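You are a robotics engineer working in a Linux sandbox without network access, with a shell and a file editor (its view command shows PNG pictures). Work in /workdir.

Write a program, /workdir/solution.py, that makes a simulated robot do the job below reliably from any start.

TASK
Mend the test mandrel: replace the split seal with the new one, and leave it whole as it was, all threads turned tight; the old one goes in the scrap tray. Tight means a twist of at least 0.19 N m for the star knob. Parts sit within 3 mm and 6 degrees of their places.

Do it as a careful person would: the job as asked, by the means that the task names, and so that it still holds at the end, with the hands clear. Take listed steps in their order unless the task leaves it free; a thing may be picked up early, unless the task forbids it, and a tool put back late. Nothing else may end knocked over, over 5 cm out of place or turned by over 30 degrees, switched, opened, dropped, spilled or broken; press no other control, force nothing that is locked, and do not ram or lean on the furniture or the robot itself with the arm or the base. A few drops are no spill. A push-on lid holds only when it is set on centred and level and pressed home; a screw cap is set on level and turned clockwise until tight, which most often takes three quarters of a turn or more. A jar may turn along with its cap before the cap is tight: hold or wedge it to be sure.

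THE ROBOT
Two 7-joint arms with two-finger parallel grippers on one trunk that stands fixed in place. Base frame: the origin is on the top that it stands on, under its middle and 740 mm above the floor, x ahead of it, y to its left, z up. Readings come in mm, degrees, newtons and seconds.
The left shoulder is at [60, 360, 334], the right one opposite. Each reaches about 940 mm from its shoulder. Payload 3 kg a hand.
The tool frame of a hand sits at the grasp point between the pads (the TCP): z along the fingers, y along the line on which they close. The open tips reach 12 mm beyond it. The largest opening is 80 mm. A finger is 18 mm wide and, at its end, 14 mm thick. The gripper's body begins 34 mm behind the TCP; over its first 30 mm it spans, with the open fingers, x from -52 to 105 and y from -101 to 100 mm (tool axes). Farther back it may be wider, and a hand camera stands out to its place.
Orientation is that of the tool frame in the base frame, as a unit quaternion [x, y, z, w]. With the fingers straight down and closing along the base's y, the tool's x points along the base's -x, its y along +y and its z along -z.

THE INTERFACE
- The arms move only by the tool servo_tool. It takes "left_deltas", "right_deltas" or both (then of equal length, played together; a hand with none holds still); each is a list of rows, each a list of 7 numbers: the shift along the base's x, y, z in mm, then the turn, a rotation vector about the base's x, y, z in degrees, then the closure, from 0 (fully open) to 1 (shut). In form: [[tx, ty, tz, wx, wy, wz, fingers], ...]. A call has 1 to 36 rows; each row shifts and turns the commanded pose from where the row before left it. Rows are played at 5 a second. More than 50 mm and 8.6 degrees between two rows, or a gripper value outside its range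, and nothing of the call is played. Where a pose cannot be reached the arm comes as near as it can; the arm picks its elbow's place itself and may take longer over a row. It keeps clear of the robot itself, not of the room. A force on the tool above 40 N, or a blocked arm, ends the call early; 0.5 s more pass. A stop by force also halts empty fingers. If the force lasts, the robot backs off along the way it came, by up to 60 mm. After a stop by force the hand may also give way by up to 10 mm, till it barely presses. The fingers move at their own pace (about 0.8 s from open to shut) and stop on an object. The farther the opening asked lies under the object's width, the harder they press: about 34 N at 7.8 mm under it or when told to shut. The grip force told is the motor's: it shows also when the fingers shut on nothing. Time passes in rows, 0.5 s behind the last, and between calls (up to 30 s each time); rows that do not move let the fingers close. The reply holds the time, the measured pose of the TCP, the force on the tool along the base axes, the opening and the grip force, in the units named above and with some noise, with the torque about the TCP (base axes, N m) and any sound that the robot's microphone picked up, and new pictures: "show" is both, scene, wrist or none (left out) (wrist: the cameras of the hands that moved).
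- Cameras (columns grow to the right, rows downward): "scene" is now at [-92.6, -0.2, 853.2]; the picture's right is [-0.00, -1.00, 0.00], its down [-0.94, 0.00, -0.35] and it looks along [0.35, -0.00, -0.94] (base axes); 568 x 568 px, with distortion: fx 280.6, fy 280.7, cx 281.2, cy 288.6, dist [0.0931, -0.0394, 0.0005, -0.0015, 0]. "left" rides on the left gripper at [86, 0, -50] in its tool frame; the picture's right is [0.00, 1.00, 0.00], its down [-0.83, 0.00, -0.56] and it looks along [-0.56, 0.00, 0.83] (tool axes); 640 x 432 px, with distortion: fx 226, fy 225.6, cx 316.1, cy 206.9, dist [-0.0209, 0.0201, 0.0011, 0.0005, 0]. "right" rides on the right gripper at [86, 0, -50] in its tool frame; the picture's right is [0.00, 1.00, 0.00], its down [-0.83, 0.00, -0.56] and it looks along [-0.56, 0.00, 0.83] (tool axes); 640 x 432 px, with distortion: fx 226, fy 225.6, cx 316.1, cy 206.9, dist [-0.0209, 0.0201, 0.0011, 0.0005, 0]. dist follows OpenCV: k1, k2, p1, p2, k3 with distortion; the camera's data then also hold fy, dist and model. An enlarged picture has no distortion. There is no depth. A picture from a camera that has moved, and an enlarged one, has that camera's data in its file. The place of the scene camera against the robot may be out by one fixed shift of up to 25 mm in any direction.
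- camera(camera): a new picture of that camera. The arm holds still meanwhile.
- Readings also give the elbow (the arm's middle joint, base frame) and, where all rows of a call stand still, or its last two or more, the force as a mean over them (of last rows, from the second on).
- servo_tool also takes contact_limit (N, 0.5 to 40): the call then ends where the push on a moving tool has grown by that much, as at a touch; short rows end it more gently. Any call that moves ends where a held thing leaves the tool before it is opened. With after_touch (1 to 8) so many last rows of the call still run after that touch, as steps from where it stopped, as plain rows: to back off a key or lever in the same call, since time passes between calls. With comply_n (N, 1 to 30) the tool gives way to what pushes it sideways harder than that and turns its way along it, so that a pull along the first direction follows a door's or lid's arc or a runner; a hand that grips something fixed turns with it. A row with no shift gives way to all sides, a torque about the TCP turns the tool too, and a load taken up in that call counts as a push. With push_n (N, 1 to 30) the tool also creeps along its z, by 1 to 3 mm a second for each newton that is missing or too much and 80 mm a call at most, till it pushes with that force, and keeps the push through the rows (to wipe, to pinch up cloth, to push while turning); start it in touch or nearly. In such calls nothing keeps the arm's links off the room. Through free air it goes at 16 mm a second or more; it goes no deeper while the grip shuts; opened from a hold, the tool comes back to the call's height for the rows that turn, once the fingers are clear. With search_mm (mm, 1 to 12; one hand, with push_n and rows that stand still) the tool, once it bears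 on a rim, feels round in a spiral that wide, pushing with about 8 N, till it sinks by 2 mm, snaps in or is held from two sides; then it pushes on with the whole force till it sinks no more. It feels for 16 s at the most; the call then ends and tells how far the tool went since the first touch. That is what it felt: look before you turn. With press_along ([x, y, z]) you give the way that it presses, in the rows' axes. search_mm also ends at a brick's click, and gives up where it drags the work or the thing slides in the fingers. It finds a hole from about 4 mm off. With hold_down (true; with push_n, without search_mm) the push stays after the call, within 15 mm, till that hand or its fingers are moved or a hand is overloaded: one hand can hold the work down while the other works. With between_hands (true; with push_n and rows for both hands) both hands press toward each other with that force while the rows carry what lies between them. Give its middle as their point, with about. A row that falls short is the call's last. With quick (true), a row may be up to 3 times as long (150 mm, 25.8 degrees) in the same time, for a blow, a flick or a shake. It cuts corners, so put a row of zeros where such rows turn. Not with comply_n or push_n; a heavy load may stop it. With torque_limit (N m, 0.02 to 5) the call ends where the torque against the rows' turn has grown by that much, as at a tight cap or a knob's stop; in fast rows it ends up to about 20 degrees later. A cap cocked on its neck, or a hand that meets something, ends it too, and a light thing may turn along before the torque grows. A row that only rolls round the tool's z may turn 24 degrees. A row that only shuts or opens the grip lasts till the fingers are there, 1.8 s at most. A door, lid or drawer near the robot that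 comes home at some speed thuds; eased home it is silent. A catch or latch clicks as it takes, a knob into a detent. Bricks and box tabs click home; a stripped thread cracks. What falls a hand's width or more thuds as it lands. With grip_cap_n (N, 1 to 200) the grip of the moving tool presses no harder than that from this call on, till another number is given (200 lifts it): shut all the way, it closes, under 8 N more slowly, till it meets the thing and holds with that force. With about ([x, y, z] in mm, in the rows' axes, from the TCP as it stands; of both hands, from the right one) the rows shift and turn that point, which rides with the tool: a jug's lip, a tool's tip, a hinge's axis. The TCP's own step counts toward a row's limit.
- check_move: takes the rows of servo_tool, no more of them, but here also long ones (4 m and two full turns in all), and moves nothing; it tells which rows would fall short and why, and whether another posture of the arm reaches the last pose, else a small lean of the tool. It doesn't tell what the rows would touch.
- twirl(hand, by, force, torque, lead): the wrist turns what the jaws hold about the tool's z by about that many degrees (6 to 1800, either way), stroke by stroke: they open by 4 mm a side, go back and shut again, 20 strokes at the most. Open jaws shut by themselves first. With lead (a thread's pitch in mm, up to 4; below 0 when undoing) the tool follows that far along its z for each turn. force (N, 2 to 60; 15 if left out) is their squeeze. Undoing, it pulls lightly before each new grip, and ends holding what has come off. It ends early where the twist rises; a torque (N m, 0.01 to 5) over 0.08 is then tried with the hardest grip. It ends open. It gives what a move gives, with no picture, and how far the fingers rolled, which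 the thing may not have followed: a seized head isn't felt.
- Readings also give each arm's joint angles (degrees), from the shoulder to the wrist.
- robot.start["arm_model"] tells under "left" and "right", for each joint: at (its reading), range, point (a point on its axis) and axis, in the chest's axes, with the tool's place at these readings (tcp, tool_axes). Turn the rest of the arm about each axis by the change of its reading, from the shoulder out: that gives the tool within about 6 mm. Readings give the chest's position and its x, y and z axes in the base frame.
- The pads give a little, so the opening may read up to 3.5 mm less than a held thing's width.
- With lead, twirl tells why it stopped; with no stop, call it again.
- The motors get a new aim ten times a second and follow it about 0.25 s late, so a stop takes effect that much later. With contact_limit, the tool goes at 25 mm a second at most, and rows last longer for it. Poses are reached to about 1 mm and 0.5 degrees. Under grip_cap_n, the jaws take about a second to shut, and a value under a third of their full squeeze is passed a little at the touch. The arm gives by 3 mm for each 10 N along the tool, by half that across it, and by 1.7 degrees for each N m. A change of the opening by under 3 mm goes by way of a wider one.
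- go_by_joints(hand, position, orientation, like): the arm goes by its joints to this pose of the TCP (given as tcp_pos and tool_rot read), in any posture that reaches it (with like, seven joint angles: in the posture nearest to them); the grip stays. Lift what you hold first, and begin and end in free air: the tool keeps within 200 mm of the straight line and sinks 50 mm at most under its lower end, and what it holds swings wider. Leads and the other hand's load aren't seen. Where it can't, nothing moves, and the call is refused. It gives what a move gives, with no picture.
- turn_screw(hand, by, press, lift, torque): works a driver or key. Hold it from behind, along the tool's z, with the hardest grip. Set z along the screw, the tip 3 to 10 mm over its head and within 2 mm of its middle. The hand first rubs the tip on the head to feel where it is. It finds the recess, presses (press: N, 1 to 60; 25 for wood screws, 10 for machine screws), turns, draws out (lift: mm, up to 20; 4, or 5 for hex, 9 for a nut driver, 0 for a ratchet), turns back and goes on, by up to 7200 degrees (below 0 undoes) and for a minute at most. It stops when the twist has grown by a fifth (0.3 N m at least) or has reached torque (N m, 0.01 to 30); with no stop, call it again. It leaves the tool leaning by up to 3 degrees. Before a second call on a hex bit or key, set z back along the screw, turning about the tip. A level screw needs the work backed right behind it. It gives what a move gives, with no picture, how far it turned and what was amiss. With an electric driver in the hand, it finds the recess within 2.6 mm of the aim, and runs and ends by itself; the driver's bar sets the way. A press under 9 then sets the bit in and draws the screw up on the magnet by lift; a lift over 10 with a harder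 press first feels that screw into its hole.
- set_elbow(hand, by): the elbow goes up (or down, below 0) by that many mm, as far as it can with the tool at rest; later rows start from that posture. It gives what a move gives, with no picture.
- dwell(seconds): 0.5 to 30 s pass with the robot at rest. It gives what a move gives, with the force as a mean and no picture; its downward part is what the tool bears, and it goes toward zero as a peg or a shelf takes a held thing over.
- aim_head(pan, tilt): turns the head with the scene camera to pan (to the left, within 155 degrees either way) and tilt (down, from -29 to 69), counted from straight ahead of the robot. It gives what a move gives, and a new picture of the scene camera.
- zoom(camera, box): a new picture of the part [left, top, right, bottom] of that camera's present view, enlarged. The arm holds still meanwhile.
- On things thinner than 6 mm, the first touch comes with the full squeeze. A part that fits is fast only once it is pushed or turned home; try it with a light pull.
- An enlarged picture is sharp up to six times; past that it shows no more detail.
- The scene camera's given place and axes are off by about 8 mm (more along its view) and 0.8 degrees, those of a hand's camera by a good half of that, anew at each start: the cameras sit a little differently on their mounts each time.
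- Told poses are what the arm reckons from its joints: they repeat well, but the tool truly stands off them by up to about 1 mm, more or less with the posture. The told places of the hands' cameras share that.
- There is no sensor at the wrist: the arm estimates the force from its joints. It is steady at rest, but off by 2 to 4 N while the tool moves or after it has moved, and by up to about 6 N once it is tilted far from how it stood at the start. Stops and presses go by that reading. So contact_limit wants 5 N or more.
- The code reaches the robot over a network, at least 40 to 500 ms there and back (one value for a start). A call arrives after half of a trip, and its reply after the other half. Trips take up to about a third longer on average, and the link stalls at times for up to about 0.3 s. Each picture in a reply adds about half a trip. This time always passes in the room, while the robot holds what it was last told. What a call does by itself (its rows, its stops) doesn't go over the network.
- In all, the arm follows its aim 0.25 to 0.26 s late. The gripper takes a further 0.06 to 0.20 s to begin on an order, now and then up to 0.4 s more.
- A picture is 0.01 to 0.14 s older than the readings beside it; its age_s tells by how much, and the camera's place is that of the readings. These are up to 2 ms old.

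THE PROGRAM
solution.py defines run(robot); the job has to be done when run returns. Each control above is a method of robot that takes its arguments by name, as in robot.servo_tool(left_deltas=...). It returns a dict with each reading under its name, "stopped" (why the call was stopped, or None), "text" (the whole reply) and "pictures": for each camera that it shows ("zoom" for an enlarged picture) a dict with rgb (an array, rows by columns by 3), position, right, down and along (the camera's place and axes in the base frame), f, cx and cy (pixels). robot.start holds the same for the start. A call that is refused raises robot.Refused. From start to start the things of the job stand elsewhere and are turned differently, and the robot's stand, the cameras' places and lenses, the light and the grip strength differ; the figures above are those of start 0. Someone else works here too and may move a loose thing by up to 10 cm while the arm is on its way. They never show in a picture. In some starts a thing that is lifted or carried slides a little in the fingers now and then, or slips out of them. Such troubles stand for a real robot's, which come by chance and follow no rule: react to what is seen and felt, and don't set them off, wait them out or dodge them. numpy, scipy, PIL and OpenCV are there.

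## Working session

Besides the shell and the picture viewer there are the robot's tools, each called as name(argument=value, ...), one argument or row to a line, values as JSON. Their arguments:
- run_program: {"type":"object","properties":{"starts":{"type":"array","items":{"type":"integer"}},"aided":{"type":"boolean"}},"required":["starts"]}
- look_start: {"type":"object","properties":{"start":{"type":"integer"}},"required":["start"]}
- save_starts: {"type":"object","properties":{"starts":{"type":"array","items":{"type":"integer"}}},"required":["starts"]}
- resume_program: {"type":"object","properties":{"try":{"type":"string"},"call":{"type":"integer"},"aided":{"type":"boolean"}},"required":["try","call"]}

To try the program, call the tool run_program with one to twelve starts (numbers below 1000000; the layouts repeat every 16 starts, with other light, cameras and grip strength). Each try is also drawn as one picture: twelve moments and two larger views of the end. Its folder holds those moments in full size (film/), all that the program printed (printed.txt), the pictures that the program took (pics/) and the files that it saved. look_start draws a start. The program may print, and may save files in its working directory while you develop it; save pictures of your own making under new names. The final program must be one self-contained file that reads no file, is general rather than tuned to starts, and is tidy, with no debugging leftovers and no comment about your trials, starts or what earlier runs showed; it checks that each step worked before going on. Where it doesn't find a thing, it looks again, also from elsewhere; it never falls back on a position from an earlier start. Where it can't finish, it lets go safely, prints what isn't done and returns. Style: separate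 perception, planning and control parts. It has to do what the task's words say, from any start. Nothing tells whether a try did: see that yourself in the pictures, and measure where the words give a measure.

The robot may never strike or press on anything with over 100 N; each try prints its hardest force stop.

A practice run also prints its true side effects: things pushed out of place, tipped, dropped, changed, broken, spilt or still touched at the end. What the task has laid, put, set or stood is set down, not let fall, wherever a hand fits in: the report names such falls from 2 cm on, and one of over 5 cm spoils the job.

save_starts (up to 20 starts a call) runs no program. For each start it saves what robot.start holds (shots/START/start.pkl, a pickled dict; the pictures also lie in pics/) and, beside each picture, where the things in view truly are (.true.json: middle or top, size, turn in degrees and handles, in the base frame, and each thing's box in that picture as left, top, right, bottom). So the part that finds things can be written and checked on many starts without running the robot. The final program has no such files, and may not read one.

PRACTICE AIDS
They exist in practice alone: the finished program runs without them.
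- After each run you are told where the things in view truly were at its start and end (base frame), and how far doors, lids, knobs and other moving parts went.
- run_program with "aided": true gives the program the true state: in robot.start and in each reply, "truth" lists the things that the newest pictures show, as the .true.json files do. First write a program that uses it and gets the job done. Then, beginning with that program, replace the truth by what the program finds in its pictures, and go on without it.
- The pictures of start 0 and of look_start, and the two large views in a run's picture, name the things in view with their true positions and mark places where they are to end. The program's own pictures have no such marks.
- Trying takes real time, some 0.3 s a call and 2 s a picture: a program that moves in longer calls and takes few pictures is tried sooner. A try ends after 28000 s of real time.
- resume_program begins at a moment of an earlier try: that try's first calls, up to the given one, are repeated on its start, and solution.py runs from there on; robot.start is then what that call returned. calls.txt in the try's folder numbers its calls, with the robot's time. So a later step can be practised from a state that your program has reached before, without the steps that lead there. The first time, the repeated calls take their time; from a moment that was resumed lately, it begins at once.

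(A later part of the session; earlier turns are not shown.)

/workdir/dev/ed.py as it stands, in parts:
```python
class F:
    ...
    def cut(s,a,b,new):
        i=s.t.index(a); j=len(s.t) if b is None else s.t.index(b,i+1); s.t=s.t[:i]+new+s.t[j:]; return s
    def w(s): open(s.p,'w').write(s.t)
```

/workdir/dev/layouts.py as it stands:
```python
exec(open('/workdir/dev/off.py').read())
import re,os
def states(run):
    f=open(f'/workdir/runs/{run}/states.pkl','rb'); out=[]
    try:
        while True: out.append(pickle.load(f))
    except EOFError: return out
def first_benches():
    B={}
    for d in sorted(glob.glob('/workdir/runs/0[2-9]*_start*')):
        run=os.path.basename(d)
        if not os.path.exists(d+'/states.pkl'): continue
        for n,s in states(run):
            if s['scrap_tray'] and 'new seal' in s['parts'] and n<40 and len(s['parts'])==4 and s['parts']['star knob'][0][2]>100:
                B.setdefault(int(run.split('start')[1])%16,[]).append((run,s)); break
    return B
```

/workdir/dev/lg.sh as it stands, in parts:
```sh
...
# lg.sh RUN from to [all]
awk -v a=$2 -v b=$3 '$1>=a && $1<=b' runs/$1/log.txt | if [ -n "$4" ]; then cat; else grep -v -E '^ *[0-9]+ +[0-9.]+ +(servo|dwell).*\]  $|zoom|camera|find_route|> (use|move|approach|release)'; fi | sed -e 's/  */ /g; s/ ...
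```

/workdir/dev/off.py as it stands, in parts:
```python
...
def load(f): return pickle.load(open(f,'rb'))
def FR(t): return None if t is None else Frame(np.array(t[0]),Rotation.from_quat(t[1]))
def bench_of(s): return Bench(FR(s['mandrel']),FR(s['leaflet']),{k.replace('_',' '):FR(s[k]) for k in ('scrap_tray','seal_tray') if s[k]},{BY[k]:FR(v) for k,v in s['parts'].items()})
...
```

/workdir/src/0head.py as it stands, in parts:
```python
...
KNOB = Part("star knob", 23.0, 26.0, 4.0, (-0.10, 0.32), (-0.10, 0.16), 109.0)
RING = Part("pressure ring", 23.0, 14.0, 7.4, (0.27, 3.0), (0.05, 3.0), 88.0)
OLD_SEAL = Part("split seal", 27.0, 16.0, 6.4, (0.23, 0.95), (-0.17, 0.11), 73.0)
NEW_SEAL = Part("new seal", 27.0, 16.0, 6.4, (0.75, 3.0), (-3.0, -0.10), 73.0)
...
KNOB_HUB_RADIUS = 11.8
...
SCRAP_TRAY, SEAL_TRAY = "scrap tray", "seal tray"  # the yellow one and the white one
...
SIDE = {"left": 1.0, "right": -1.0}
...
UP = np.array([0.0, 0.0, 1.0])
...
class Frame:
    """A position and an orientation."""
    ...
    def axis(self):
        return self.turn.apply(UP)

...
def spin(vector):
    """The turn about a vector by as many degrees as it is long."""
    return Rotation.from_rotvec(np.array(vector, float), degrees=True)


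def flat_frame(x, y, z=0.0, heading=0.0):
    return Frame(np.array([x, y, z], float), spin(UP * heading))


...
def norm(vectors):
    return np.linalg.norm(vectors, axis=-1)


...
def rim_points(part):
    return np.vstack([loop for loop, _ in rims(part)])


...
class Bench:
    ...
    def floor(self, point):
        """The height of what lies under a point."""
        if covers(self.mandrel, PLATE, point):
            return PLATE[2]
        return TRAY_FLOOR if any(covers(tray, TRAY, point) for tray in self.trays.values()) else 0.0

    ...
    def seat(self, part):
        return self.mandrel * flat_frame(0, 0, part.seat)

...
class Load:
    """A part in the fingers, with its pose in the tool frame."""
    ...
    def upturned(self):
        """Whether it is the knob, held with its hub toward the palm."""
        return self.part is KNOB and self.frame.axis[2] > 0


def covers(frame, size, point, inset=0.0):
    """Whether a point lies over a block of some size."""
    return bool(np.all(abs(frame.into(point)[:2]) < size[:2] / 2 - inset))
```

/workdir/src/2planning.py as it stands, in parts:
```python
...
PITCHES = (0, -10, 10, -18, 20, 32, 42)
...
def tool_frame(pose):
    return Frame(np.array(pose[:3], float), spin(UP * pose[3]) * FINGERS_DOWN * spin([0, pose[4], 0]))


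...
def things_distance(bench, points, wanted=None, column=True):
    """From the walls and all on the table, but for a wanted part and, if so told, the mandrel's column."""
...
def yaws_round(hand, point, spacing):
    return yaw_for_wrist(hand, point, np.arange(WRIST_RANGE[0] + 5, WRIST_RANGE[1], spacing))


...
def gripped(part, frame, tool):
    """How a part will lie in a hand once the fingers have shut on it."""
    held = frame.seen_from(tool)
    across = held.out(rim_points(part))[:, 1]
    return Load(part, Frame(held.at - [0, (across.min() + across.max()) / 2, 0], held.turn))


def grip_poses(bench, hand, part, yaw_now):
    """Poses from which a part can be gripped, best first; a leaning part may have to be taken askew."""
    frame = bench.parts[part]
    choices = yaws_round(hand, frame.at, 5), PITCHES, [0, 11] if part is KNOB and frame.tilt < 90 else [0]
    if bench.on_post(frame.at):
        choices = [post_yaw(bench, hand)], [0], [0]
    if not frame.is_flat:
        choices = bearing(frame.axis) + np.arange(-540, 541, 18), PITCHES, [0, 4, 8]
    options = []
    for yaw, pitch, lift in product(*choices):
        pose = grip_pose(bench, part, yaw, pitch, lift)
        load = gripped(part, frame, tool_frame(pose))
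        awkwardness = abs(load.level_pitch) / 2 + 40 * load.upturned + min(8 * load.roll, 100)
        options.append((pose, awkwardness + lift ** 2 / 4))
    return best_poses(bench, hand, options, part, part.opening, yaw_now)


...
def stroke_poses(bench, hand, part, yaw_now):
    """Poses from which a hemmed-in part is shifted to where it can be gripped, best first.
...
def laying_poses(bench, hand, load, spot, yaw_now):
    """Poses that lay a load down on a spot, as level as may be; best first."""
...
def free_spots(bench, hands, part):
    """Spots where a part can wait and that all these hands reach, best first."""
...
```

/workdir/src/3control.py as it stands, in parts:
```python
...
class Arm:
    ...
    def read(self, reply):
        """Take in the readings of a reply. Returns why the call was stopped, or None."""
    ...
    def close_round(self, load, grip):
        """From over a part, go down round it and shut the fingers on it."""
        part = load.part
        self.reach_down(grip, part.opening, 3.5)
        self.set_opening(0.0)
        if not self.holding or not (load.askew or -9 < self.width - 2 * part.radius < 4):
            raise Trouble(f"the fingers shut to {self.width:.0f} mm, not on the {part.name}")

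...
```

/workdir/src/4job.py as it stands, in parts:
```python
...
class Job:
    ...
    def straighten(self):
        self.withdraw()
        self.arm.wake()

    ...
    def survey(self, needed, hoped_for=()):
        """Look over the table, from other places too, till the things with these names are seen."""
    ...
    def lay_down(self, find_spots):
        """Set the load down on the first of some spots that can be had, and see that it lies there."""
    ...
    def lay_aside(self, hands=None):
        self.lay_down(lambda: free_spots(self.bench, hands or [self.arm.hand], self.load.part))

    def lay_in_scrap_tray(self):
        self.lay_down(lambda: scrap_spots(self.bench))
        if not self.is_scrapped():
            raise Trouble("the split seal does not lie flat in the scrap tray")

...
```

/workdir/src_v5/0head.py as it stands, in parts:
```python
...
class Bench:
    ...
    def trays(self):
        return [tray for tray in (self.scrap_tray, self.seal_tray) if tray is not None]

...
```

```bash
cd /workdir && sed -n 162,544p src/1perception.py
```

```text
    return max(fits, key=lambda fit: fit[1])


def find_plate(views):
    """Find the mandrel's blue-green plate; None if it is not well seen."""
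    layers = [-np.minimum(view.redness, 0.05) / 0.08 for view in views]
    probes = rectangle_probes(PLATE)
    rough = search_table(views, layers, probes(11.0), None)
    frame, score = best_fit(refine_outline(views, layers, probes, rough * flat_frame(0, 0, 0, quarter),
                                           [(7.0, 3.5, 3.0), (4.0, 1.2, 1.0)]) for quarter in (0, 90))
    return frame if score > 0.45 else None


def yellowness(view):
    return np.clip(view.greenness - 0.15, 0, 0.4) / 0.2


def share_shown(views, points):
    return np.any([view.shows(view.project(points)) for view in views], axis=0).mean()


def find_tray(views, yellow, last):
    """Find a tray by the colour of its floor and by its bright rim; None if it is not well seen."""
    shine = [(view.light + view.redness) / 0.12 for view in views]
    colour = [yellowness(view) if yellow else bright * 0.3 - 4 * yellowness(view)
              for view, bright in zip(views, shine)]
    floor = rectangle_probes(TRAY * [1, 1, 0])(24.0)[0], rectangle_probes(TRAY)(12.0)[1]

    def fit(guess, bonus):
        stages = [(2.5, 1.2, 1.0), (1.5, 0.4, 0.3)]
        frame, rim = refine_outline(views, shine, tray_rim_probes, guess, stages)
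        fill = outline_contrast(views, colour, floor, frame.at[:1], frame.at[1:2], [frame.heading])[0]
        seen = share_shown(views, frame.out(tray_rim_probes(0.0)[0])) > 0.55 and rim > 0.2 and fill > 0.1
        return frame, seen * (rim + fill / 3 + bonus)

    rough, steps = search_table(views, colour, floor, last), np.arange(-24, 25, 3.0)
    fits = [fit(last, 0.1)] if last else []
    for first in (-45, 45):
        _, x, y, heading = outline_contrast(views, shine, tray_rim_probes(3.0), rough.at[0] + steps,
                                            rough.at[1] + steps, range(first, first + 90, 3))
        fits.append(fit(flat_frame(x, y, 0, heading), 0.0))
    frame, score = best_fit(fits)
    return frame if score > 0.47 else None


def find_leaflet(views, last):
    """Find the bright card of instructions that stands on the table; None if it is not well seen."""
    light = [view.light / 0.15 for view in views]
    paper = [cv2.morphologyEx(layer, cv2.MORPH_CLOSE, np.ones((5, 5))) for layer in light]
    rough = search_table(views, paper, leaflet_probes(9.0), last, (7, 16), range(-39, 40, 3))
    frame, score = refine_outline(views, light, leaflet_probes, rough, [(6.0, 3.5, 0.8), (4.0, 1.2, 0.3)])
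    if last and refine_outline(views, light, leaflet_probes, last, [(4.0, 1.5, 0.4)])[1] > score - 0.2:
        return last
    return frame if score > 0.6 else None


def leaflet_corners(leaflet):
    half, top = LEAFLET[1] / 2 + 2, LEAFLET[2] + 4
    return leaflet.out([(x, y, z) for y in (-half, half)
                        for x, z in ((0, 0), (top * LEAFLET_LEAN, top), (LEAFLET[0], 0))])


# ---- Parts: a model's outline is fitted to the edges in the picture ----
# A fit is a pose and its support: the share of the outline that the pictures confirm.

NEAR_SEARCH = (6.0, 3.0, 1.5, 1.0)  # how far from the outline edges are sought, round by round
WIDE_SEARCH = (8.0, 5.0, 2.5, 1.2, 1.0)


@dataclass
class Edges:
    """Points of a part's outline (in its own frame) and the picture's edges next to them."""
    view: View
    points: np.ndarray
    normals: np.ndarray
    pixels: np.ndarray
    weights: np.ndarray
    colour: np.ndarray  # how well what lies just inside of each edge suits the part
    scale: float

    def misses(self, frame):
        offsets = self.view.project(frame.out(self.points)) - self.pixels
        return (offsets * self.normals).sum(1) / self.scale

    def residuals(self, frame, spread):
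        misses = self.misses(frame) / max(spread, 0.4 / self.scale)
        return self.weights * np.sign(misses) * np.sqrt(np.log1p(misses ** 2))

    def hits(self, frame):
        return (abs(self.misses(frame)) < max(0.6, 0.9 / self.scale)) & (self.weights > 0.3)


def within_knob(points, sight):
    """Which points of a lower edge of the knob are seen against, or hidden by, the rest of it."""
    def at_level(z):
        return (points + sight * ((z - points[:, 2]) / sight[:, 2])[:, None])[:, :2]
    if points[0, 2] > KNOB_UNDERSIDE - 1:
        return norm(at_level(-KNOB.height / 2)) < KNOB_HUB_RADIUS
    crossings = [at_level(z) for z in (KNOB_UNDERSIDE, KNOB_UPPER_EDGE)]
    return np.any([norm(crossing) < knob_radius(crossing) for crossing in crossings], axis=0)


def outline(view, part, frame):
    """The points of a part that lie on its outline in a view, and the outline's normals there."""
    eye = frame.into(view.camera.at)
    points, tangents, outward = [], [], []
    for loop, way in rims(part):
        tangent = np.roll(loop, -1, 0) - loop
        middle = loop + tangent / 2
        wall = unit(np.cross(tangent, UP))
        sight = eye - middle
        keep = (way * sight[:, 2] > 0) != ((wall * sight).sum(1) > 0)
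        if part is KNOB and way < 0:
            keep &= ~within_knob(middle, sight)
        points.append(middle[keep])
        tangents.append(unit(tangent[keep]))
        outward.append((wall + way * UP)[keep])
    points = np.vstack(points)
    pixels = view.project(frame.out(points))
    along, away = (view.project(frame.out(points + 0.2 * np.vstack(step))) - pixels
                   for step in (tangents, outward))
    normals = unit(along[:, ::-1] * [1, -1])
    normals *= np.sign((normals * away).sum(1))[:, None]
    shown = view.shows(pixels)
    return points[shown], normals[shown]


def match_edges(view, likeness, part, frame, reach):
    """Look up to `reach` mm across the expected outline for where the part's colour ends."""
    points, normals = outline(view, part, frame)
    scale = view.scale(frame.at)
    pixels = view.project(frame.out(points))
    if len(points) < 8:
        return Edges(view, points, normals, pixels, *np.zeros((2, len(points))), scale)
    span = max(2.5, reach * scale)
    offsets = np.arange(-span, span + 0.25, 0.5)
    line = pixels[:, None] + offsets[:, None] * normals[:, None]
    across = normals[:, None]
    aside = across[..., ::-1] * [1, -1]
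    band = np.array([line + k * aside for k in (-1.2, 0, 1.2)])
    step = norm(np.mean(sample(view.rgb, band + across) - sample(view.rgb, band - across), axis=0))
    depth = np.clip(1.2 * scale, 2.0, 5.0)
    inside, outside = sample(likeness, line - depth * across), sample(likeness, line + depth * across)
    merit = step * (0.2 + inside) * (1 - 0.75 * outside) * view.shows(line + depth * across)
    merit *= view.shows(line - across) * (1 - 0.4 * (offsets / span) ** 2)
    peak = (step >= np.roll(step, 1, 1)) & (step >= np.roll(step, -1, 1))
    peak[:, [0, -1]] = False
    merit *= peak
    rows, best = np.arange(len(points)), np.clip(merit.argmax(1), 1, len(offsets) - 2)
    before, top, after = (step[rows, best + k] for k in (-1, 0, 1))
    skew = (after - before) / np.maximum(2 * top - before - after, 1e-3)
    shift = offsets[best] + 0.25 * np.clip(skew, -1, 1)
    return Edges(view, points, normals, pixels + shift[:, None] * normals,
                 np.clip(merit[rows, best] / 10, 0, 1), inside[rows, best], scale)


def fit_part(views, part, guess, prior, reaches=NEAR_SEARCH):
    """Fit a part near a guess; `prior` gives the residuals of what else is known of its pose."""
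    colours = [view.likeness(part) for view in views]
    frame = guess
    for reach in reaches:
        edges = [match_edges(view, colour, part, frame, reach) for view, colour in zip(views, colours)]

        def moved(change, base=frame):
            return Frame(base.at + change[:3], spin(change[3:]) * base.turn)

        def residuals(change):
            trial = moved(change)
            misses = [e.residuals(trial, reach / 4) for e in edges]
            return np.concatenate([*misses, prior(trial), change / 10])

        frame = moved(least_squares(residuals, np.zeros(6), max_nfev=12).x)
    hits = np.concatenate([e.hits(frame) for e in edges])
    coloured = np.concatenate([e.colour for e in edges]) @ hits
    return frame, float(min(hits.sum(), 2 * coloured)) / max(len(hits), 56)


def lobe_turns(part):
    return [spin(UP * angle) for angle in ((0, 20, -20) if part is KNOB else (0,))]


def fit_level(views, part, at, upside_down=False, z_spread=0.3):
    """Fit a part that lies level, with its middle near a point."""
    def prior(frame):
        return np.append(frame.axis[:2] * 600, (frame.at[2] - at[2]) * 3 / z_spread)
    side = spin([180 * upside_down, 0, 0])
    return best_fit(fit_part(views, part, Frame(np.array(at, float), turn * side), prior)
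                    for turn in lobe_turns(part))


def slid_to_level(view, point, z):
    """The point at a height that a view shows in the same place as a given one."""
    return view.on_level(view.project(point), z)


def fit_resting(views, part, near, floors):
    """Fit a part that lies flat, either way up, on a floor at one of some heights."""
    places = [slid_to_level(views[0], near, floor + part.height / 2) for floor in floors]
    upright = best_fit(fit_level(views, part, at) for at in places)
    if part is not KNOB:
        return upright
    return best_fit([upright] + [fit_level(views, part, at, upside_down=True) for at in places])


def fit_lying(views, part, near, floors):
    """Fit a part that lies or leans in any attitude; the flat ones are tried first."""
    level = fit_resting(views, part, near, floors)
    if level[1] > 0.85:
        return level
    body = rim_points(part)

    def prior(frame):
        lowest = frame.out(body)[:, 2].min()
        return [(lowest - np.clip(lowest, floors[0], floors[-1])) * 3]

    guesses = []
    for tilt, heading in product((25, 55, 88, 150) if part is KNOB else (25, 55, 88), range(0, 360, 45)):
        turn = spin(UP * heading) * spin([tilt, 0, 0])
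        at = slid_to_level(views[0], near, floors[0] - turn.apply(body)[:, 2].min())
        guesses.append(fit_part(views, part, Frame(at, turn), prior, (10.0, 4.0)))
    guesses.sort(key=lambda fit: -fit[1])
    tilted = best_fit(fit_part(views, part, Frame(guess.at, guess.turn * turn), prior)
                      for guess, _ in guesses[:5] for turn in lobe_turns(part))
    return tilted if tilted[1] > level[1] + 0.1 else level


def fit_on_post(views, part, mandrel):
    """Fit a part that is on the post: on its seat, or else hung up anywhere above it."""
    seat = mandrel.at + UP * part.seat
    seated = fit_level(views, part, seat, z_spread=2.0)
    if seated[1] > 0.56 and norm(seated[0].at - seat) < 2.5:
        return seated[0], min(seated[1] / 0.7, 1.0)  # its lower edge may not show against the part under it

    def prior(frame):
        return np.append((frame.at - seat)[:2] * 0.5, frame.axis[:2] * 10)

    higher = best_fit(fit_part(views, part, Frame(seat + UP * rise, turn), prior, WIDE_SEARCH)
                      for rise in range(5, int(STUD_TOP + 15 - part.seat), 7) for turn in lobe_turns(part))
    return higher if higher[1] > seated[1] + 0.1 else seated


def fit_held(view, part, tool, expected):
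    """Fit a held part, which may have slid in the fingers; its pose is given in the tool frame."""
    def prior(frame):
        held = frame.seen_from(tool)
        return np.append((held.at - expected.at) * [0.1, 1.0, 0.1], (held.axis - expected.axis)[1] * 30)

    fits = []
    for swivel, sag in product((0, 20, -20), (0, 8, 15)):
        guess = tool * Frame(expected.at + UP * sag, spin([0, swivel, 0]) * expected.turn)
        fits += [fit_part([view], part, Frame(guess.at, guess.turn * turn), prior, WIDE_SEARCH)
                 for turn in lobe_turns(part)]
        frame, support = max(fits, key=lambda fit: fit[1] - norm(tool.into(fit[0].at) - expected.at) / 150)
        if support > 0.88:
            break
    return frame.seen_from(tool), support


def spot_part(view, part):
    """Places on the table where a patch of a part's colour and size stands out, with their scores."""
    step = 3.0
    xs, ys = np.meshgrid(np.arange(-150, 670, step), np.arange(-750, 750, step))
    grid = np.dstack([xs, ys, np.full(xs.shape, 0.6 * part.height)])
    pixels = view.project(grid)
    shown = (view.shows(pixels) & (view.camera.into(grid)[..., 2] > 20)).astype(np.float32)
    mark, likeness = (sample(layer, pixels) * shown for layer in (view.mark(part), view.likeness(part)))
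    across, along = np.meshgrid(*[np.arange(-15, 16) * step / part.radius] * 2)
    radius, sector = np.hypot(across, along), np.arctan2(across, along) // (np.pi / 4) % 4

    def mean_over(layer, region):
        total, share = (cv2.filter2D(values, -1, region / region.sum()) for values in (layer, shown))
        return np.where(share > 0.45, total / np.maximum(share, 0.45), np.nan)

    body, border = abs(radius - 0.67) < 0.28, abs(radius - 1.42) < 0.23
    beside = np.fmax.reduce([mean_over(mark, border & (sector == k)) for k in range(4)])
    score = np.nan_to_num((mean_over(mark, body) - beside) * mean_over(likeness, body))
    spots = []
    while len(spots) < 4 and score.max() > 0.25:
        spots.append((grid[np.unravel_index(score.argmax(), score.shape)], score.max()))
        score[norm(grid - spots[-1][0]) < 1.6 * part.radius] = 0
    return spots


def find_part(views, part, bench):
    """The pose of a loose part, where it was last or else lying flat elsewhere; None if it is not seen."""
    last = bench.parts.get(part)
    trials = [(fit_resting, *spot) for view in views for spot in spot_part(view, part)]
    trials.sort(key=lambda trial: -trial[2])
    if last and share_shown(views, last.out(rim_points(part))) > 0.6:
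        trials.insert(0, (fit_resting if last.is_flat else fit_lying, last.at, 0.7))
    for fit, place, score in trials:
        frame, support = fit(views, part, place, bench.floors_near(place, part))
        if support + 0.2 * min(score, 1) > 0.9:  # a wide picture shows a lean too roughly to improve on it
            return last if fit is fit_lying and norm(frame.at - last.at) < 6 else frame
    return None


def update_bench(bench, views, parts):
    """Bring the bench up to date with wide pictures. Returns the names of the things that are seen."""
    found = {"leaflet": find_leaflet(views, bench.leaflet)}
    bench.leaflet = found["leaflet"] or bench.leaflet
    for view in views if bench.leaflet else []:
        view.hide(leaflet_corners(bench.leaflet))
    found["mandrel"] = bench.mandrel = bench.mandrel or find_plate(views)
    for view in views if bench.mandrel else []:
        view.hide(bench.mandrel.out(np.vstack([circle(28, 30), circle(26, bench.column_height())])))
    for name in (SCRAP_TRAY, SEAL_TRAY):
        found[name] = find_tray(views, name == SCRAP_TRAY, bench.trays.get(name))
        if found[name]:
            bench.trays[name] = found[name]
    for part in parts:
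        found[part.name] = find_part(views, part, bench)
        if found[part.name]:
            bench.parts[part] = found[part.name]
    return {name for name, frame in found.items() if frame}


# ---- The mandrel's axis and the true seat of a hand camera, found together ----

def find_bolt(view, expected, reach):
    """The pixel of a bolt's head near where it is expected, or None."""
    step = 0.5
    grid = np.arange(-reach - 8, reach + 8 + step / 2, step)
    pixels = view.project(np.stack([*np.meshgrid(grid, grid), np.zeros((len(grid),) * 2)], -1) + expected)
    paint = cv2.GaussianBlur(sample(view.light - 3 * np.minimum(view.redness, 0.1), pixels), (0, 0), 1)
    disc = np.hypot(*np.meshgrid(*[np.arange(-8, 8 + step / 2, step)] * 2))
    score = cv2.matchTemplate(paint, np.clip(disc - BOLT_RADIUS, -0.5, 0.5).astype(np.float32),
                              cv2.TM_CCOEFF_NORMED)
    row, column = np.unravel_index(score.argmax(), score.shape)
    if score.max() < 0.8 or not (0 < row < len(score) - 1 and 0 < column < len(score) - 1):
        return None
    fine = [(a - c) / (2 * (a - 2 * b + c)) for a, b, c in
            (score[row, column - 1:column + 2], score[row - 1:row + 2, column])]
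    pixel = view.project(expected + np.append((np.array([column, row]) + fine) * step - reach, 0))
    return pixel if view.shows(pixel[None])[0] else None


def sight_axis(view, mandrel):
    """The foot of the mandrel's axis as it appears from the arm's present posture."""
    found = [(bolt, find_bolt(view, bolt, 4)) for bolt in mandrel.out(BOLTS)]
    shifts = [view.on_level(pixel, bolt[2]) - bolt for bolt, pixel in found if pixel is not None]
    return mandrel.at + sum(shifts) / (len(shifts) + 0.5)


def calibrate(views, mandrel, doubt, top_part):
    """Fit the camera's mount and the mandrel's pose to the plate's bolts and the topmost part.

    `doubt` is how far off the given mandrel may be. Returns the mount and the mandrel.
    """
    def unpack(values):
        for view in views:
            view.remount(values[:6])
        plate = flat_frame(*(mandrel.at[:2] + values[6:8]), 0.0, mandrel.heading + values[8])
        return plate, flat_frame(*(plate.at[:2] + values[9:11]), seat + values[11], values[12])

    def residuals(values, bolts, edges):
        plate, top = unpack(values)
        misses = np.ravel([(view.project(plate.out(bolt)) - pixel) / view.scale(plate.at) / 0.4
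                           for view, bolt, pixel in bolts])
        return np.concatenate([np.sign(misses) * np.sqrt(2 * np.log1p(misses ** 2)), values / spreads]
                              + [0.25 * e.residuals(top, 0.4) for e in edges])

    seat = top_part.seat if top_part else 0.0
    play = 0.1 if top_part is KNOB else 0.4
    spreads = np.array([3, 3, 8, 0.3, 0.3, 0.3, doubt, doubt, doubt / 3, play, play, 0.4, 1e3])
    values = np.zeros(len(spreads))
    for bolt_reach, edge_reach in ((18, None), (5, None), (3, 2.5), (3, 1.0)):
        plate, top = unpack(values)
        bolts = [(view, bolt, find_bolt(view, plate.out(bolt), bolt_reach))
                 for view, bolt in product(views, BOLTS)]
        bolts = [found for found in bolts if found[2] is not None]
        if len(bolts) < len(views) + 2:
            raise Trouble("the bolts of the mandrel's plate are not seen")
        edges = []
        if edge_reach and top_part:
            top, _ = fit_level(views[-1:], top_part, top.at, z_spread=3.0)
            values[12] = top.heading
            edges = [match_edges(view, view.likeness(top_part), top_part, top, edge_reach)
                     for view in views]
        values = least_squares(residuals, values, args=(bolts, edges), max_nfev=40).x
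    return values[:6], unpack(values)[0]
```

```bash
cd /workdir && grep -H "passed its limit" runs/*/log.txt | sed -e 's/  */ /g' | awk -F'stopped in' '{split($1,a," "); print a[1],a[2],a[4],a[5],a[6],a[7],a[8],a[9],a[10],a[11],a[12], "|", substr($2,1,200)}' | cut -c1-290; grep -h "passed its limit" runs/033_start127/log.txt | cut -c150-700
```

```text
runs/012_start0/log.txt: 117 servo l 8 [466.7 -39.3 438.9] [-0.1 34.3 0.3] |  row 8 (left hand): the force on the tool passed its limit at 40 N (the readings are from after the stop); the commanded pose is now the measured one 
runs/012_start0/log.txt: 117 ! survey the left arm was stopped:   |  row 8 (left hand): the force on the tool passed its limit at 40 N (the readings are from after the stop); the commanded pose is now the measured one
runs/012_start0/log.txt: 117 ! move the left arm was stopped:   |  row 8 (left hand): the force on the tool passed its limit at 40 N (the readings are from after the stop); the commanded pose is now the measured one
runs/013_start2/log.txt: 179 go_by r 0 {'like': [70.0, 0.0, -70.0, 58.0, 0.0, | 
runs/024_start8/log.txt: 248 twirl r 0 {'by': 360, 'force': 25, 'lead': 1.5, | 
runs/024_start8/log.txt: 272 servo r 1 [195.1 -20.4 113.2] [89.4 0.1 0.2] |  row 1 (right hand): the force on the tool passed its limit at 40 N (the readings are from after the stop); the commanded pose is now the measured one 
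runs/026_start10/log.txt: 43 twirl r 0 {'by': -360, 'force': 25, 'lead': -1.5} | 
runs/026_start10/log.txt: 45 servo r 7 {'contact_limit': 22} [194.8 27.2 121.8] [-97.9 |  row 2 (right hand): the force on the tool passed its limit at 40 N (the readings are from after the stop); the commanded pose is now the measured one 
runs/026_start10/log.txt: 495 twirl r 0 {'by': -360, 'force': 25, 'lead': -1.5} | 
runs/028_start1/log.txt: 93 servo r 1 [280.1 199.8 12.3] [133.5 0.3 0. |  row 1 (right hand): the force on the tool passed its limit at 40 N (the readings are from after the stop); the commanded pose is now the measured one 
runs/028_start8/log.txt: 368 twirl r 0 {'by': 360, 'force': 25, 'lead': 1.5, | 
runs/029_start101/log.txt: 209 twirl r 0 {'by': 360, 'force': 25, 'lead': 1.5, | 
runs/029_start110/log.txt: 41 twirl r 0 {'by': -360, 'force': 25, 'lead': -1.5} | 
runs/030_start42/log.txt: 403 twirl r 0 {'by': 360, 'force': 25, 'lead': 1.5, | 
runs/030_start42/log.txt: 410 servo r 1 [194.8 30.4 113.2] [99.7 0. 0. |  row 1 (right hand): the force on the tool passed its limit at 40 N (the readings are from after the stop); the commanded pose is now the measured one 
runs/033_start127/log.txt: 290 servo r 10 {'contact_limit': 7} [194.6 80.1 123. ] |  row 8 (right hand): the force on the tool passed its limit at 40 N (the readings are from after the stop); the commanded pose is now the measured one 
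0  38 -33] stopped in row 8 (right hand): the force on the tool passed its limit at 40 N (the readings are from after the stop); the commanded pose is now the measured one 
```

```bash
cd /workdir && for d in runs/03[13]_*; do grep -H "contact_limit': 7}" $d/log.txt | sed -e 's/  */ /g; s/\[ /[/g; s/the force on the tool changed by as much as was asked/TOUCH/; s/q \[[^]]*\]//; s/contact_limit/cl/; s/runs.//; s/.log.txt//' | cut -c1-200; done
```

```text
031_start112: 194 500.8 servo r 10 {'cl': 7} [195. 80. 121.8] [123.2 -0.3 0.2] F [0.5 -0.5 1.9] Tz 0.07 w 45.2 28.7  stopped in row 10 (right hand): TOUCH; the commanded pose now lies on the row's lin
031_start113: 193 478.2 servo r 10 {'cl': 7} [196.4 79. 121.5] [122.8 -0.1 0.3] F [-0.6 -6.2 9.1] Tz 0.23 w 45.0 42.8  stopped in row 10 (right hand): TOUCH; the commanded pose now lies on the row's l
031_start114: 209 550.0 servo r 10 {'cl': 7} [194.5 80. 122.1] [123. 0.5 -0. ] F [0.3 0. 1.3] Tz 0.09 w 44.9 39.7  stopped in row 10 (right hand): TOUCH; the commanded pose now lies on the row's line,
031_start115: 224 548.7 servo r 10 {'cl': 7} [195.4 79.5 121.2] [123.3 -0.1 0.2] F [-0.7 0.5 0.4] Tz -0.03 w 45.2 36.4  stopped in row 10 (right hand): TOUCH; the commanded pose now lies on the row's 
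031_start119: 283 631.2 servo r 11 {'cl': 7} [194.4 80.4 121.7] [123.3 -0.5 0.1] F [-0.8 -2.2 1.6] Tz 0.1 w 45.4 31.0  stopped in row 11 (right hand): TOUCH; the commanded pose now lies on the row's l
031_start121: 267 716.4 servo r 10 {'cl': 7} [194.7 80.3 122. ] [122.8 0.1 -0.3] F [0.8 -0.5 0.9] Tz -0.04 w 44.1 42.1  stopped in row 10 (right hand): TOUCH; the commanded pose now lies on the row's 
031_start122: 188 509.8 servo r 11 {'cl': 7} [195.3 29.6 121.2] [121.4 0.2 0.1] F [-0.6 -2.3 1.7] Tz 0.08 w 45.1 28.1  stopped in row 10 (right hand): TOUCH; the commanded pose now lies on the row's l
031_start128: 290 712.3 servo r 10 {'cl': 7} [194.5 80.2 120.7] [122.8 -0.1 0.1] F [-0.6 1.5 2.6] Tz 0.15 w 45.6 30.0  stopped in row 9 (right hand): TOUCH; the commanded pose now lies on the row's li
031_start129: 210 540.8 servo r 10 {'cl': 7} [194.7 80.7 121.3] [122.6 0.3 0.1] F [0.8 1. 1. ] Tz -0.15 w 45.5 28.6  stopped in row 10 (right hand): TOUCH; the commanded pose now lies on the row's lin
031_start130: 184 494.4 servo r 10 {'cl': 7} [194.8 80.5 121. ] [123. -0.7 -0.1] F [0.6 -2.3 -1.3] Tz 0.21 w 45.0 42.2  stopped in row 10 (right hand): TOUCH; the commanded pose now lies on the row's 
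031_start131: 210 497.1 servo r 10 {'cl': 7} [194.5 80.5 121.4] [123.3 0.3 -0. ] F [0.8 1.5 2.2] Tz 0.13 w 44.1 42.1  stopped in row 8 (right hand): TOUCH; the commanded pose now lies on the row's lin
031_start144: 191 493.9 servo r 10 {'cl': 7} [195. 80.3 121.8] [122.8 -0.1 0.3] F [0.9 1. 0.2] Tz 0.07 w 45.4 37.8  stopped in row 10 (right hand): TOUCH; the commanded pose now lies on the row's line
033_start103: 193 519.9 servo r 10 {'cl': 7} [195.4 80. 121.5] [122.6 -0.5 -0.1] F [-2.9 2.4 0.5] Tz -0.15 w 45.0 44.7  stopped in row 9 (right hand): TOUCH; the commanded pose now lies on the row's l
033_start115: 189 501.9 servo r 10 {'cl': 7} [195.7 79.7 121. ] [123. -0.2 0.1] F [-0.2 0.9 0. ] Tz -0.23 w 44.2 36.1  stopped in row 10 (right hand): TOUCH; the commanded pose now lies on the row's l
033_start116: 259 660.0 servo r 10 {'cl': 7} [193.7 181.3 121.8] [125.8 -0.3 0.2] F [-0.2 0.7 0.8] Tz -0.34 w 44.3 25.7  stopped in row 9 (right hand): TOUCH; the commanded pose now lies on the row's 
033_start117: 221 534.8 servo r 10 {'cl': 7} [194.3 81.2 121.7] [123.2 -0.3 -0.1] F [0.6 -0.8 1.2] Tz -0.02 w 44.8 34.0  stopped in row 10 (right hand): TOUCH; the commanded pose now lies on the row's
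033_start118: 166 455.1 servo r 10 {'cl': 7} [195.5 180. 122.1] [125.7 -0.4 -0. ] F [2. 0.3 -0.9] Tz 0.01 w 45.4 43.7  stopped in row 9 (right hand): TOUCH; the commanded pose now lies on the row's li
033_start123: 205 586.3 servo r 10 {'cl': 7} [194.9 -19.1 122. ] [118.5 -0.1 -0.1] F [0.1 -2.8 1.5] Tz 0.18 w 45.6 27.3  stopped in row 9 (right hand): TOUCH; the commanded pose now lies on the row's 
033_start124: 244 616.7 servo r 10 {'cl': 7} [194.9 -20. 121.6] [118.6 0.1 -0.1] F [0.2 0.5 1. ] Tz -0.07 w 45.4 33.9  stopped in row 9 (right hand): TOUCH; the commanded pose now lies on the row's li
033_start125: 188 494.0 servo r 11 {'cl': 7} [194. 80.8 121. ] [122.9 -0.3 0. ] F [-1. 0.9 -1.6] Tz 0.2 w 44.1 28.7  stopped in row 9 (right hand): TOUCH; the commanded pose now lies on the row's line
033_start126: 191 520.2 servo r 10 {'cl': 7} [195.6 30.2 122.1] [120.9 -0.5 -0.2] F [-0.2 -0.1 0.8] Tz 0.07 w 45.2 36.0  stopped in row 10 (right hand): TOUCH; the commanded pose now lies on the row's
033_start127: 290 634.4 servo r 10 {'cl': 7} [194.6 80.1 123. ] [123.5 9.7 0.1] F [2.2 0.2 -1.2] Tz -0.05 w 44.2 37.2  stopped in row 8 (right hand): the force on the tool passed its limit at 40 N (th
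033_start160: 210 564.1 servo r 11 {'cl': 7} [194.8 80. 121.2] [122.8 0.6 0.1] F [-0.3 -0.6 -1. ] Tz -0.12 w 44.1 41.7  stopped in row 11 (right hand): TOUCH; the commanded pose now lies on the row's 
```

```bash
cd /workdir && cp -r src src_v6 && cat dev/ed.py && python3 - <<'E'
exec(open('/workdir/dev/ed.py').read())
F(4).r('''                pose for spot in find_spots()[:16]
''','''                pose for spot in find_spots()
''').r('''    def lay_aside(self, hands=None):
        self.lay_down(lambda: free_spots(self.bench, hands or [self.arm.hand], self.load.part))
''','''    def lay_aside(self, for_either_hand=False):
        """Lay the load on a free spot; if so wished and if there is one, on a spot that both hands reach."""
        teams = [list(SIDE), [self.arm.hand]] if for_either_hand else [[self.arm.hand]]
        self.lay_down(lambda: (spot for team in teams for spot in free_spots(self.bench, team, self.load.part)))
''').r('''self.lay_aside(list(SIDE))''','''self.lay_aside(for_either_hand=True)''').r('''    def attempt(self, step):
        """Do a step. After a trouble, try again; after several, straighten the arm and look round first."""
''','''    def start_afresh(self):
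        """Lay aside what is held if there is a way to, straighten the arm, and look round."""
        with suppress(NoWay):
            if self.load:
                self.lay_aside()
        self.straighten()
        self.survey([])

    def attempt(self, step):
        """Do a step. After a trouble, try again; after several, start afresh."""
''').r('''                    self.straighten()
                    self.survey([])
                step()''','''                    self.start_afresh()
                step()''').w()
E
awk 'length>108' src/*.py
cat > dev/q3.py <<'E'
exec(open('dev/layouts.py').read())
from multiprocessing import Pool
B=first_benches()
s=dict(states('033_start120'))[267]; L=Load(KNOB,FR(s['load'][1]))
def one(k):
    b=bench_of(B[k][-1][1]); b.parts={p:b.seat(p) for p in (NEW_SEAL,RING)}
    out=[]
    for h in SIDE:
        t=time.time(); sp=free_spots(b,[h],KNOB)
        first=next((i for i,p in enumerate(sp) if laying_poses(b,h,L,p,0)),None)
        out.append((h,len(sp),first,None if first is None else sp[first][:2],round(time.time()-t,1)))
    return k,out
with Pool(2) as p:
    for r in p.map(one,sorted(B)): print(*r)
E
time python3 dev/q3.py
```

```text
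class F:
    def __init__(s,n): s.p='/workdir/src/'+{0:'0head',1:'1perception',2:'2planning',3:'3control',4:'4job'}[n]+'.py' if isinstance(n,int) else n; s.t=open(s.p).read()
    def r(s,a,b):
        assert a in s.t, ('missing',a); s.t=s.t.replace(a,b); return s
    def cut(s,a,b,new):
        i=s.t.index(a); j=len(s.t) if b is None else s.t.index(b,i+1); s.t=s.t[:i]+new+s.t[j:]; return s
    def w(s): open(s.p,'w').write(s.t)
        """Lay the load on a free spot; if so wished and if there is one, on a spot that both hands reach."""
        self.lay_down(lambda: (spot for team in teams for spot in free_spots(self.bench, team, self.load.part)))
0 [('left', 24, 0, array([180., -40.]), 1.9), ('right', 27, 0, array([180., 200.]), 1.4)]
1 [('left', 36, 0, array([210., -40.]), 1.8), ('right', 38, 0, array([280., 200.]), 1.4)]
2 [('left', 68, 0, array([190., -40.]), 2.0), ('right', 70, 0, array([300., 130.]), 1.9)]
3 [('left', 56, 0, array([210., -40.]), 1.9), ('right', 52, 0, array([290., -30.]), 1.8)]
4 [('left', 59, 0, array([240.,  60.]), 1.3), ('right', 56, 0, array([190.,  60.]), 1.5)]
5 [('left', 56, 0, array([200., -40.]), 1.5), ('right', 57, 1, array([280., 200.]), 1.9)]
6 [('left', 73, 0, array([230.,  60.]), 2.0), ('right', 55, 0, array([190.,  60.]), 1.9)]
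7 [('left', 44, 0, array([200., -40.]), 1.9), ('right', 34, 0, array([250., -40.]), 1.7)]
8 [('left', 45, 0, array([ 180., -140.]), 2.2), ('right', 42, 0, array([240., 100.]), 2.2)]
9 [('left', 60, 0, array([200., -40.]), 1.9), ('right', 58, 0, array([210., 200.]), 2.2)]
10 [('left', 23, 0, array([180., -90.]), 1.3), ('right', 25, 0, array([180., 150.]), 1.4)]
11 [('left', 45, 0, array([ 190., -140.]), 1.3), ('right', 64, 0, array([240., 100.]), 1.5)]
12 [('left', 44, 0, array([ 200., -140.]), 1.3), ('right', 45, 0, array([120., 100.]), 1.4)]
13 [('left', 61, 0, array([200., -40.]), 1.5), ('right', 60, 0, array([190., 200.]), 2.0)]
14 [('left', 47, 0, array([170., -90.]), 2.0), ('right', 34, 0, array([200., 150.]), 1.9)]
15 [('left', 45, 0, array([180., -40.]), 2.0), ('right', 45, 2, array([290., 190.]), 2.4)]
real	0m31.061s
user	0m57.563s
sys	0m0.127s
```

```bash
cd /workdir && python3 - <<'E'
exec(open('/workdir/dev/ed.py').read())
F(4).cut('''    def lay_aside(self, for_either_hand''','''    def lay_in_scrap_tray''','''    def lay_aside(self, for_either_hand=False):
        """Lay the load on a free spot; if so wished and possible, on one that both hands reach."""
        part, teams = self.load.part, [list(SIDE)] * for_either_hand + [[self.arm.hand]]
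        self.lay_down(lambda: (spot for hands in teams for spot in free_spots(self.bench, hands, part)))

''').w()
F(0).r('''        return self.part is KNOB and self.frame.axis[2] > 0
''','''        return self.part is KNOB and self.frame.axis[2] > 0

    @property
    def width(self):
        """How wide it is where the fingers hold it squarely."""
        by_hub = self.upturned and self.frame.at[2] > 12
        return 2 * (KNOB_HUB_RADIUS if by_hub else self.part.radius)
''').w()
F(3).r('''-9 < self.width - 2 * part.radius < 4''','''-9 < self.width - load.width < 4''').w()
F(2).r('''    choices = yaws_round(hand, frame.at, 5), PITCHES, [0, 11] if part is KNOB and frame.tilt < 90 else [0]
''','''    high_grips = [11] if frame.tilt < 90 else [20, 25.5]  # the knob by its upper edge, or by its hub
    choices = yaws_round(hand, frame.at, 5), PITCHES, [0] + high_grips * (part is KNOB)
''').w()
E
awk 'length>108' src/*.py
cat > dev/cov2.py <<'E'
exec(open('dev/layouts.py').read())
from multiprocessing import Pool
cnt=int(sys.argv[1]); modes=sys.argv[2].split(','); B=first_benches()
def one(a):
    k,mode=a
    rng=np.random.default_rng(k)
    b=bench_of(B[k%16][-1][1])
    part={'lean':KNOB,'knob':KNOB,'up':KNOB,'seal':NEW_SEAL,'ring':RING}[mode]
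    b.parts={p:b.seat(p) for p in (NEW_SEAL,RING) if p.seat<part.seat}
    names=list(b.trays); name=names[rng.integers(len(names))]; tray=b.trays[name]
    if rng.random()<.5: b.parts[OLD_SEAL]=b.trays[SCRAP_TRAY]*flat_frame(0,0,12)
    while True:
        l=np.array([rng.uniform(-50,50),rng.uniform(-60,60),0]); p=tray.out(l)
        turn=spin(UP*rng.uniform(0,360))*spin([{'lean':47,'up':180}.get(mode,0),0,0])
        p[2]=b.floor(p)-turn.apply(rim_points(part))[:,2].min()
        f=Frame(p,turn)
        pts=f.out(rim_points(part))+UP*0.01
        if things_distance(b,pts)>-3 and (OLD_SEAL not in b.parts or norm((b.parts[OLD_SEAL].at-p)[:2])>50): break
    b.parts[part]=f; best=0
    for h in ('right','left'):
        g=grip_poses(b,h,part,0)
        if g: best=max(best,2 if gripped(part,f,tool_frame(g[0])).askew else 3)
        if best==3: break
    if best==0: best=int(any(stroke_poses(b,h,part,0) for h in ('right','left')))
    return l,best,k%16,name,p
ims=[]
for mode in modes:
    t=time.time()
    with Pool(2) as p: R=p.map(one,[(k,mode) for k in range(cnt)])
    print(mode,np.bincount([r[1] for r in R]),round(time.time()-t),[(r[2],r[3][:4],r[0][:2].round().tolist(),r[4][:2].round().tolist()) for r in R if r[1]==0],flush=True)
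E
time python3 dev/cov2.py 64 up,knob,lean,ring
```

```text
up [17  0  0 47] 103 [(2, 'seal', [31.0, -49.0], [232.0, 269.0]), (6, 'scra', [-29.0, 42.0], [164.0, -28.0]), (10, 'seal', [33.0, -42.0], [272.0, 236.0]), (11, 'scra', [-36.0, 35.0], [158.0, -236.0]), (14, 'scra', [-35.0, 45.0], [158.0, -177.0]), (7, 'scra', [-37.0, -46.0], [158.0, -216.0]), (8, 'scra', [23.0, -50.0], [214.0, -322.0]), (11, 'scra', [-32.0, 43.0], [162.0, -227.0]), (3, 'scra', [31.0, 49.0], [226.0, -122.0]), (4, 'scra', [38.0, 48.0], [230.0, -24.0]), (5, 'scra', [-32.0, -47.0], [163.0, -216.0]), (6, 'scra', [-31.0, -44.0], [162.0, -114.0]), (9, 'seal', [-37.0, 39.0], [166.0, 359.0]), (10, 'scra', [39.0, 33.0], [233.0, -187.0]), (12, 'seal', [36.0, -40.0], [240.0, 180.0]), (8, 'scra', [32.0, 47.0], [223.0, -225.0]), (9, 'scra', [-26.0, 48.0], [170.0, -120.0])]
knob [22  1  0 41] 79 [(2, 'seal', [31.0, -49.0], [232.0, 269.0]), (6, 'scra', [-29.0, 42.0], [164.0, -28.0]), (10, 'seal', [33.0, -42.0], [272.0, 236.0]), (11, 'scra', [-36.0, 35.0], [158.0, -236.0]), (12, 'seal', [-31.0, -38.0], [173.0, 182.0]), (14, 'scra', [-35.0, 45.0], [158.0, -177.0]), (5, 'scra', [21.0, -49.0], [215.0, -218.0]), (6, 'seal', [-28.0, 36.0], [177.0, 454.0]), (7, 'scra', [-37.0, -46.0], [158.0, -216.0]), (8, 'scra', [23.0, -50.0], [214.0, -322.0]), (11, 'scra', [-32.0, 43.0], [162.0, -227.0]), (3, 'scra', [31.0, 49.0], [226.0, -122.0]), (4, 'scra', [38.0, 48.0], [230.0, -24.0]), (5, 'scra', [-32.0, -47.0], [163.0, -216.0]), (6, 'scra', [-31.0, -44.0], [162.0, -114.0]), (9, 'seal', [-37.0, 39.0], [166.0, 359.0]), (10, 'scra', [39.0, 33.0], [233.0, -187.0]), (12, 'seal', [36.0, -40.0], [240.0, 180.0]), (3, 'scra', [29.0, -42.0], [225.0, -212.0]), (4, 'seal', [-3.0, -46.0], [206.0, 370.0]), (8, 'scra', [32.0, 47.0], [223.0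, -225.0]), (9, 'scra', [-26.0, 48.0], [170.0, -120.0])]
lean [20  0 21 23] 59 [(2, 'seal', [31.0, -49.0], [232.0, 269.0]), (6, 'scra', [-29.0, 42.0], [164.0, -28.0]), (9, 'scra', [42.0, 43.0], [238.0, -125.0]), (10, 'seal', [33.0, -42.0], [272.0, 236.0]), (11, 'scra', [-36.0, 35.0], [158.0, -236.0]), (12, 'seal', [-31.0, -38.0], [173.0, 182.0]), (14, 'scra', [-35.0, 45.0], [158.0, -177.0]), (6, 'seal', [-28.0, 36.0], [177.0, 454.0]), (7, 'scra', [-37.0, -46.0], [158.0, -216.0]), (11, 'scra', [-32.0, 43.0], [162.0, -227.0]), (14, 'scra', [-24.0, -46.0], [169.0, -269.0]), (3, 'scra', [31.0, 49.0], [226.0, -122.0]), (4, 'scra', [38.0, 48.0], [230.0, -24.0]), (6, 'scra', [-31.0, -44.0], [162.0, -114.0]), (9, 'seal', [-37.0, 39.0], [166.0, 359.0]), (10, 'scra', [-31.0, -44.0], [164.0, -265.0]), (12, 'seal', [36.0, -40.0], [240.0, 180.0]), (4, 'seal', [-26.0, 54.0], [183.0, 470.0]), (5, 'seal', [-17.0, 52.0], [186.0, 372.0]), (8, 'scra', [32.0, 47.0], [223.0, -225.0])]
ring [13 16  0 35] 42 [(6, 'scra', [-29.0, 42.0], [164.0, -28.0]), (9, 'scra', [28.0, 48.0], [224.0, -120.0]), (11, 'scra', [-36.0, 35.0], [158.0, -236.0]), (14, 'scra', [-35.0, 45.0], [158.0, -177.0]), (4, 'seal', [-38.0, 3.0], [170.0, 419.0]), (8, 'scra', [-35.0, 38.0], [155.0, -234.0]), (11, 'scra', [-32.0, 43.0], [162.0, -227.0]), (3, 'scra', [31.0, 49.0], [226.0, -122.0]), (6, 'scra', [-31.0, -44.0], [162.0, -114.0]), (10, 'scra', [-31.0, -44.0], [164.0, -265.0]), (3, 'scra', [29.0, -42.0], [225.0, -212.0]), (8, 'scra', [32.0, 47.0], [223.0, -225.0]), (9, 'scra', [-26.0, 48.0], [170.0, -120.0])]
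real	4m44.595s
user	9m8.323s
sys	0m0.262s
```

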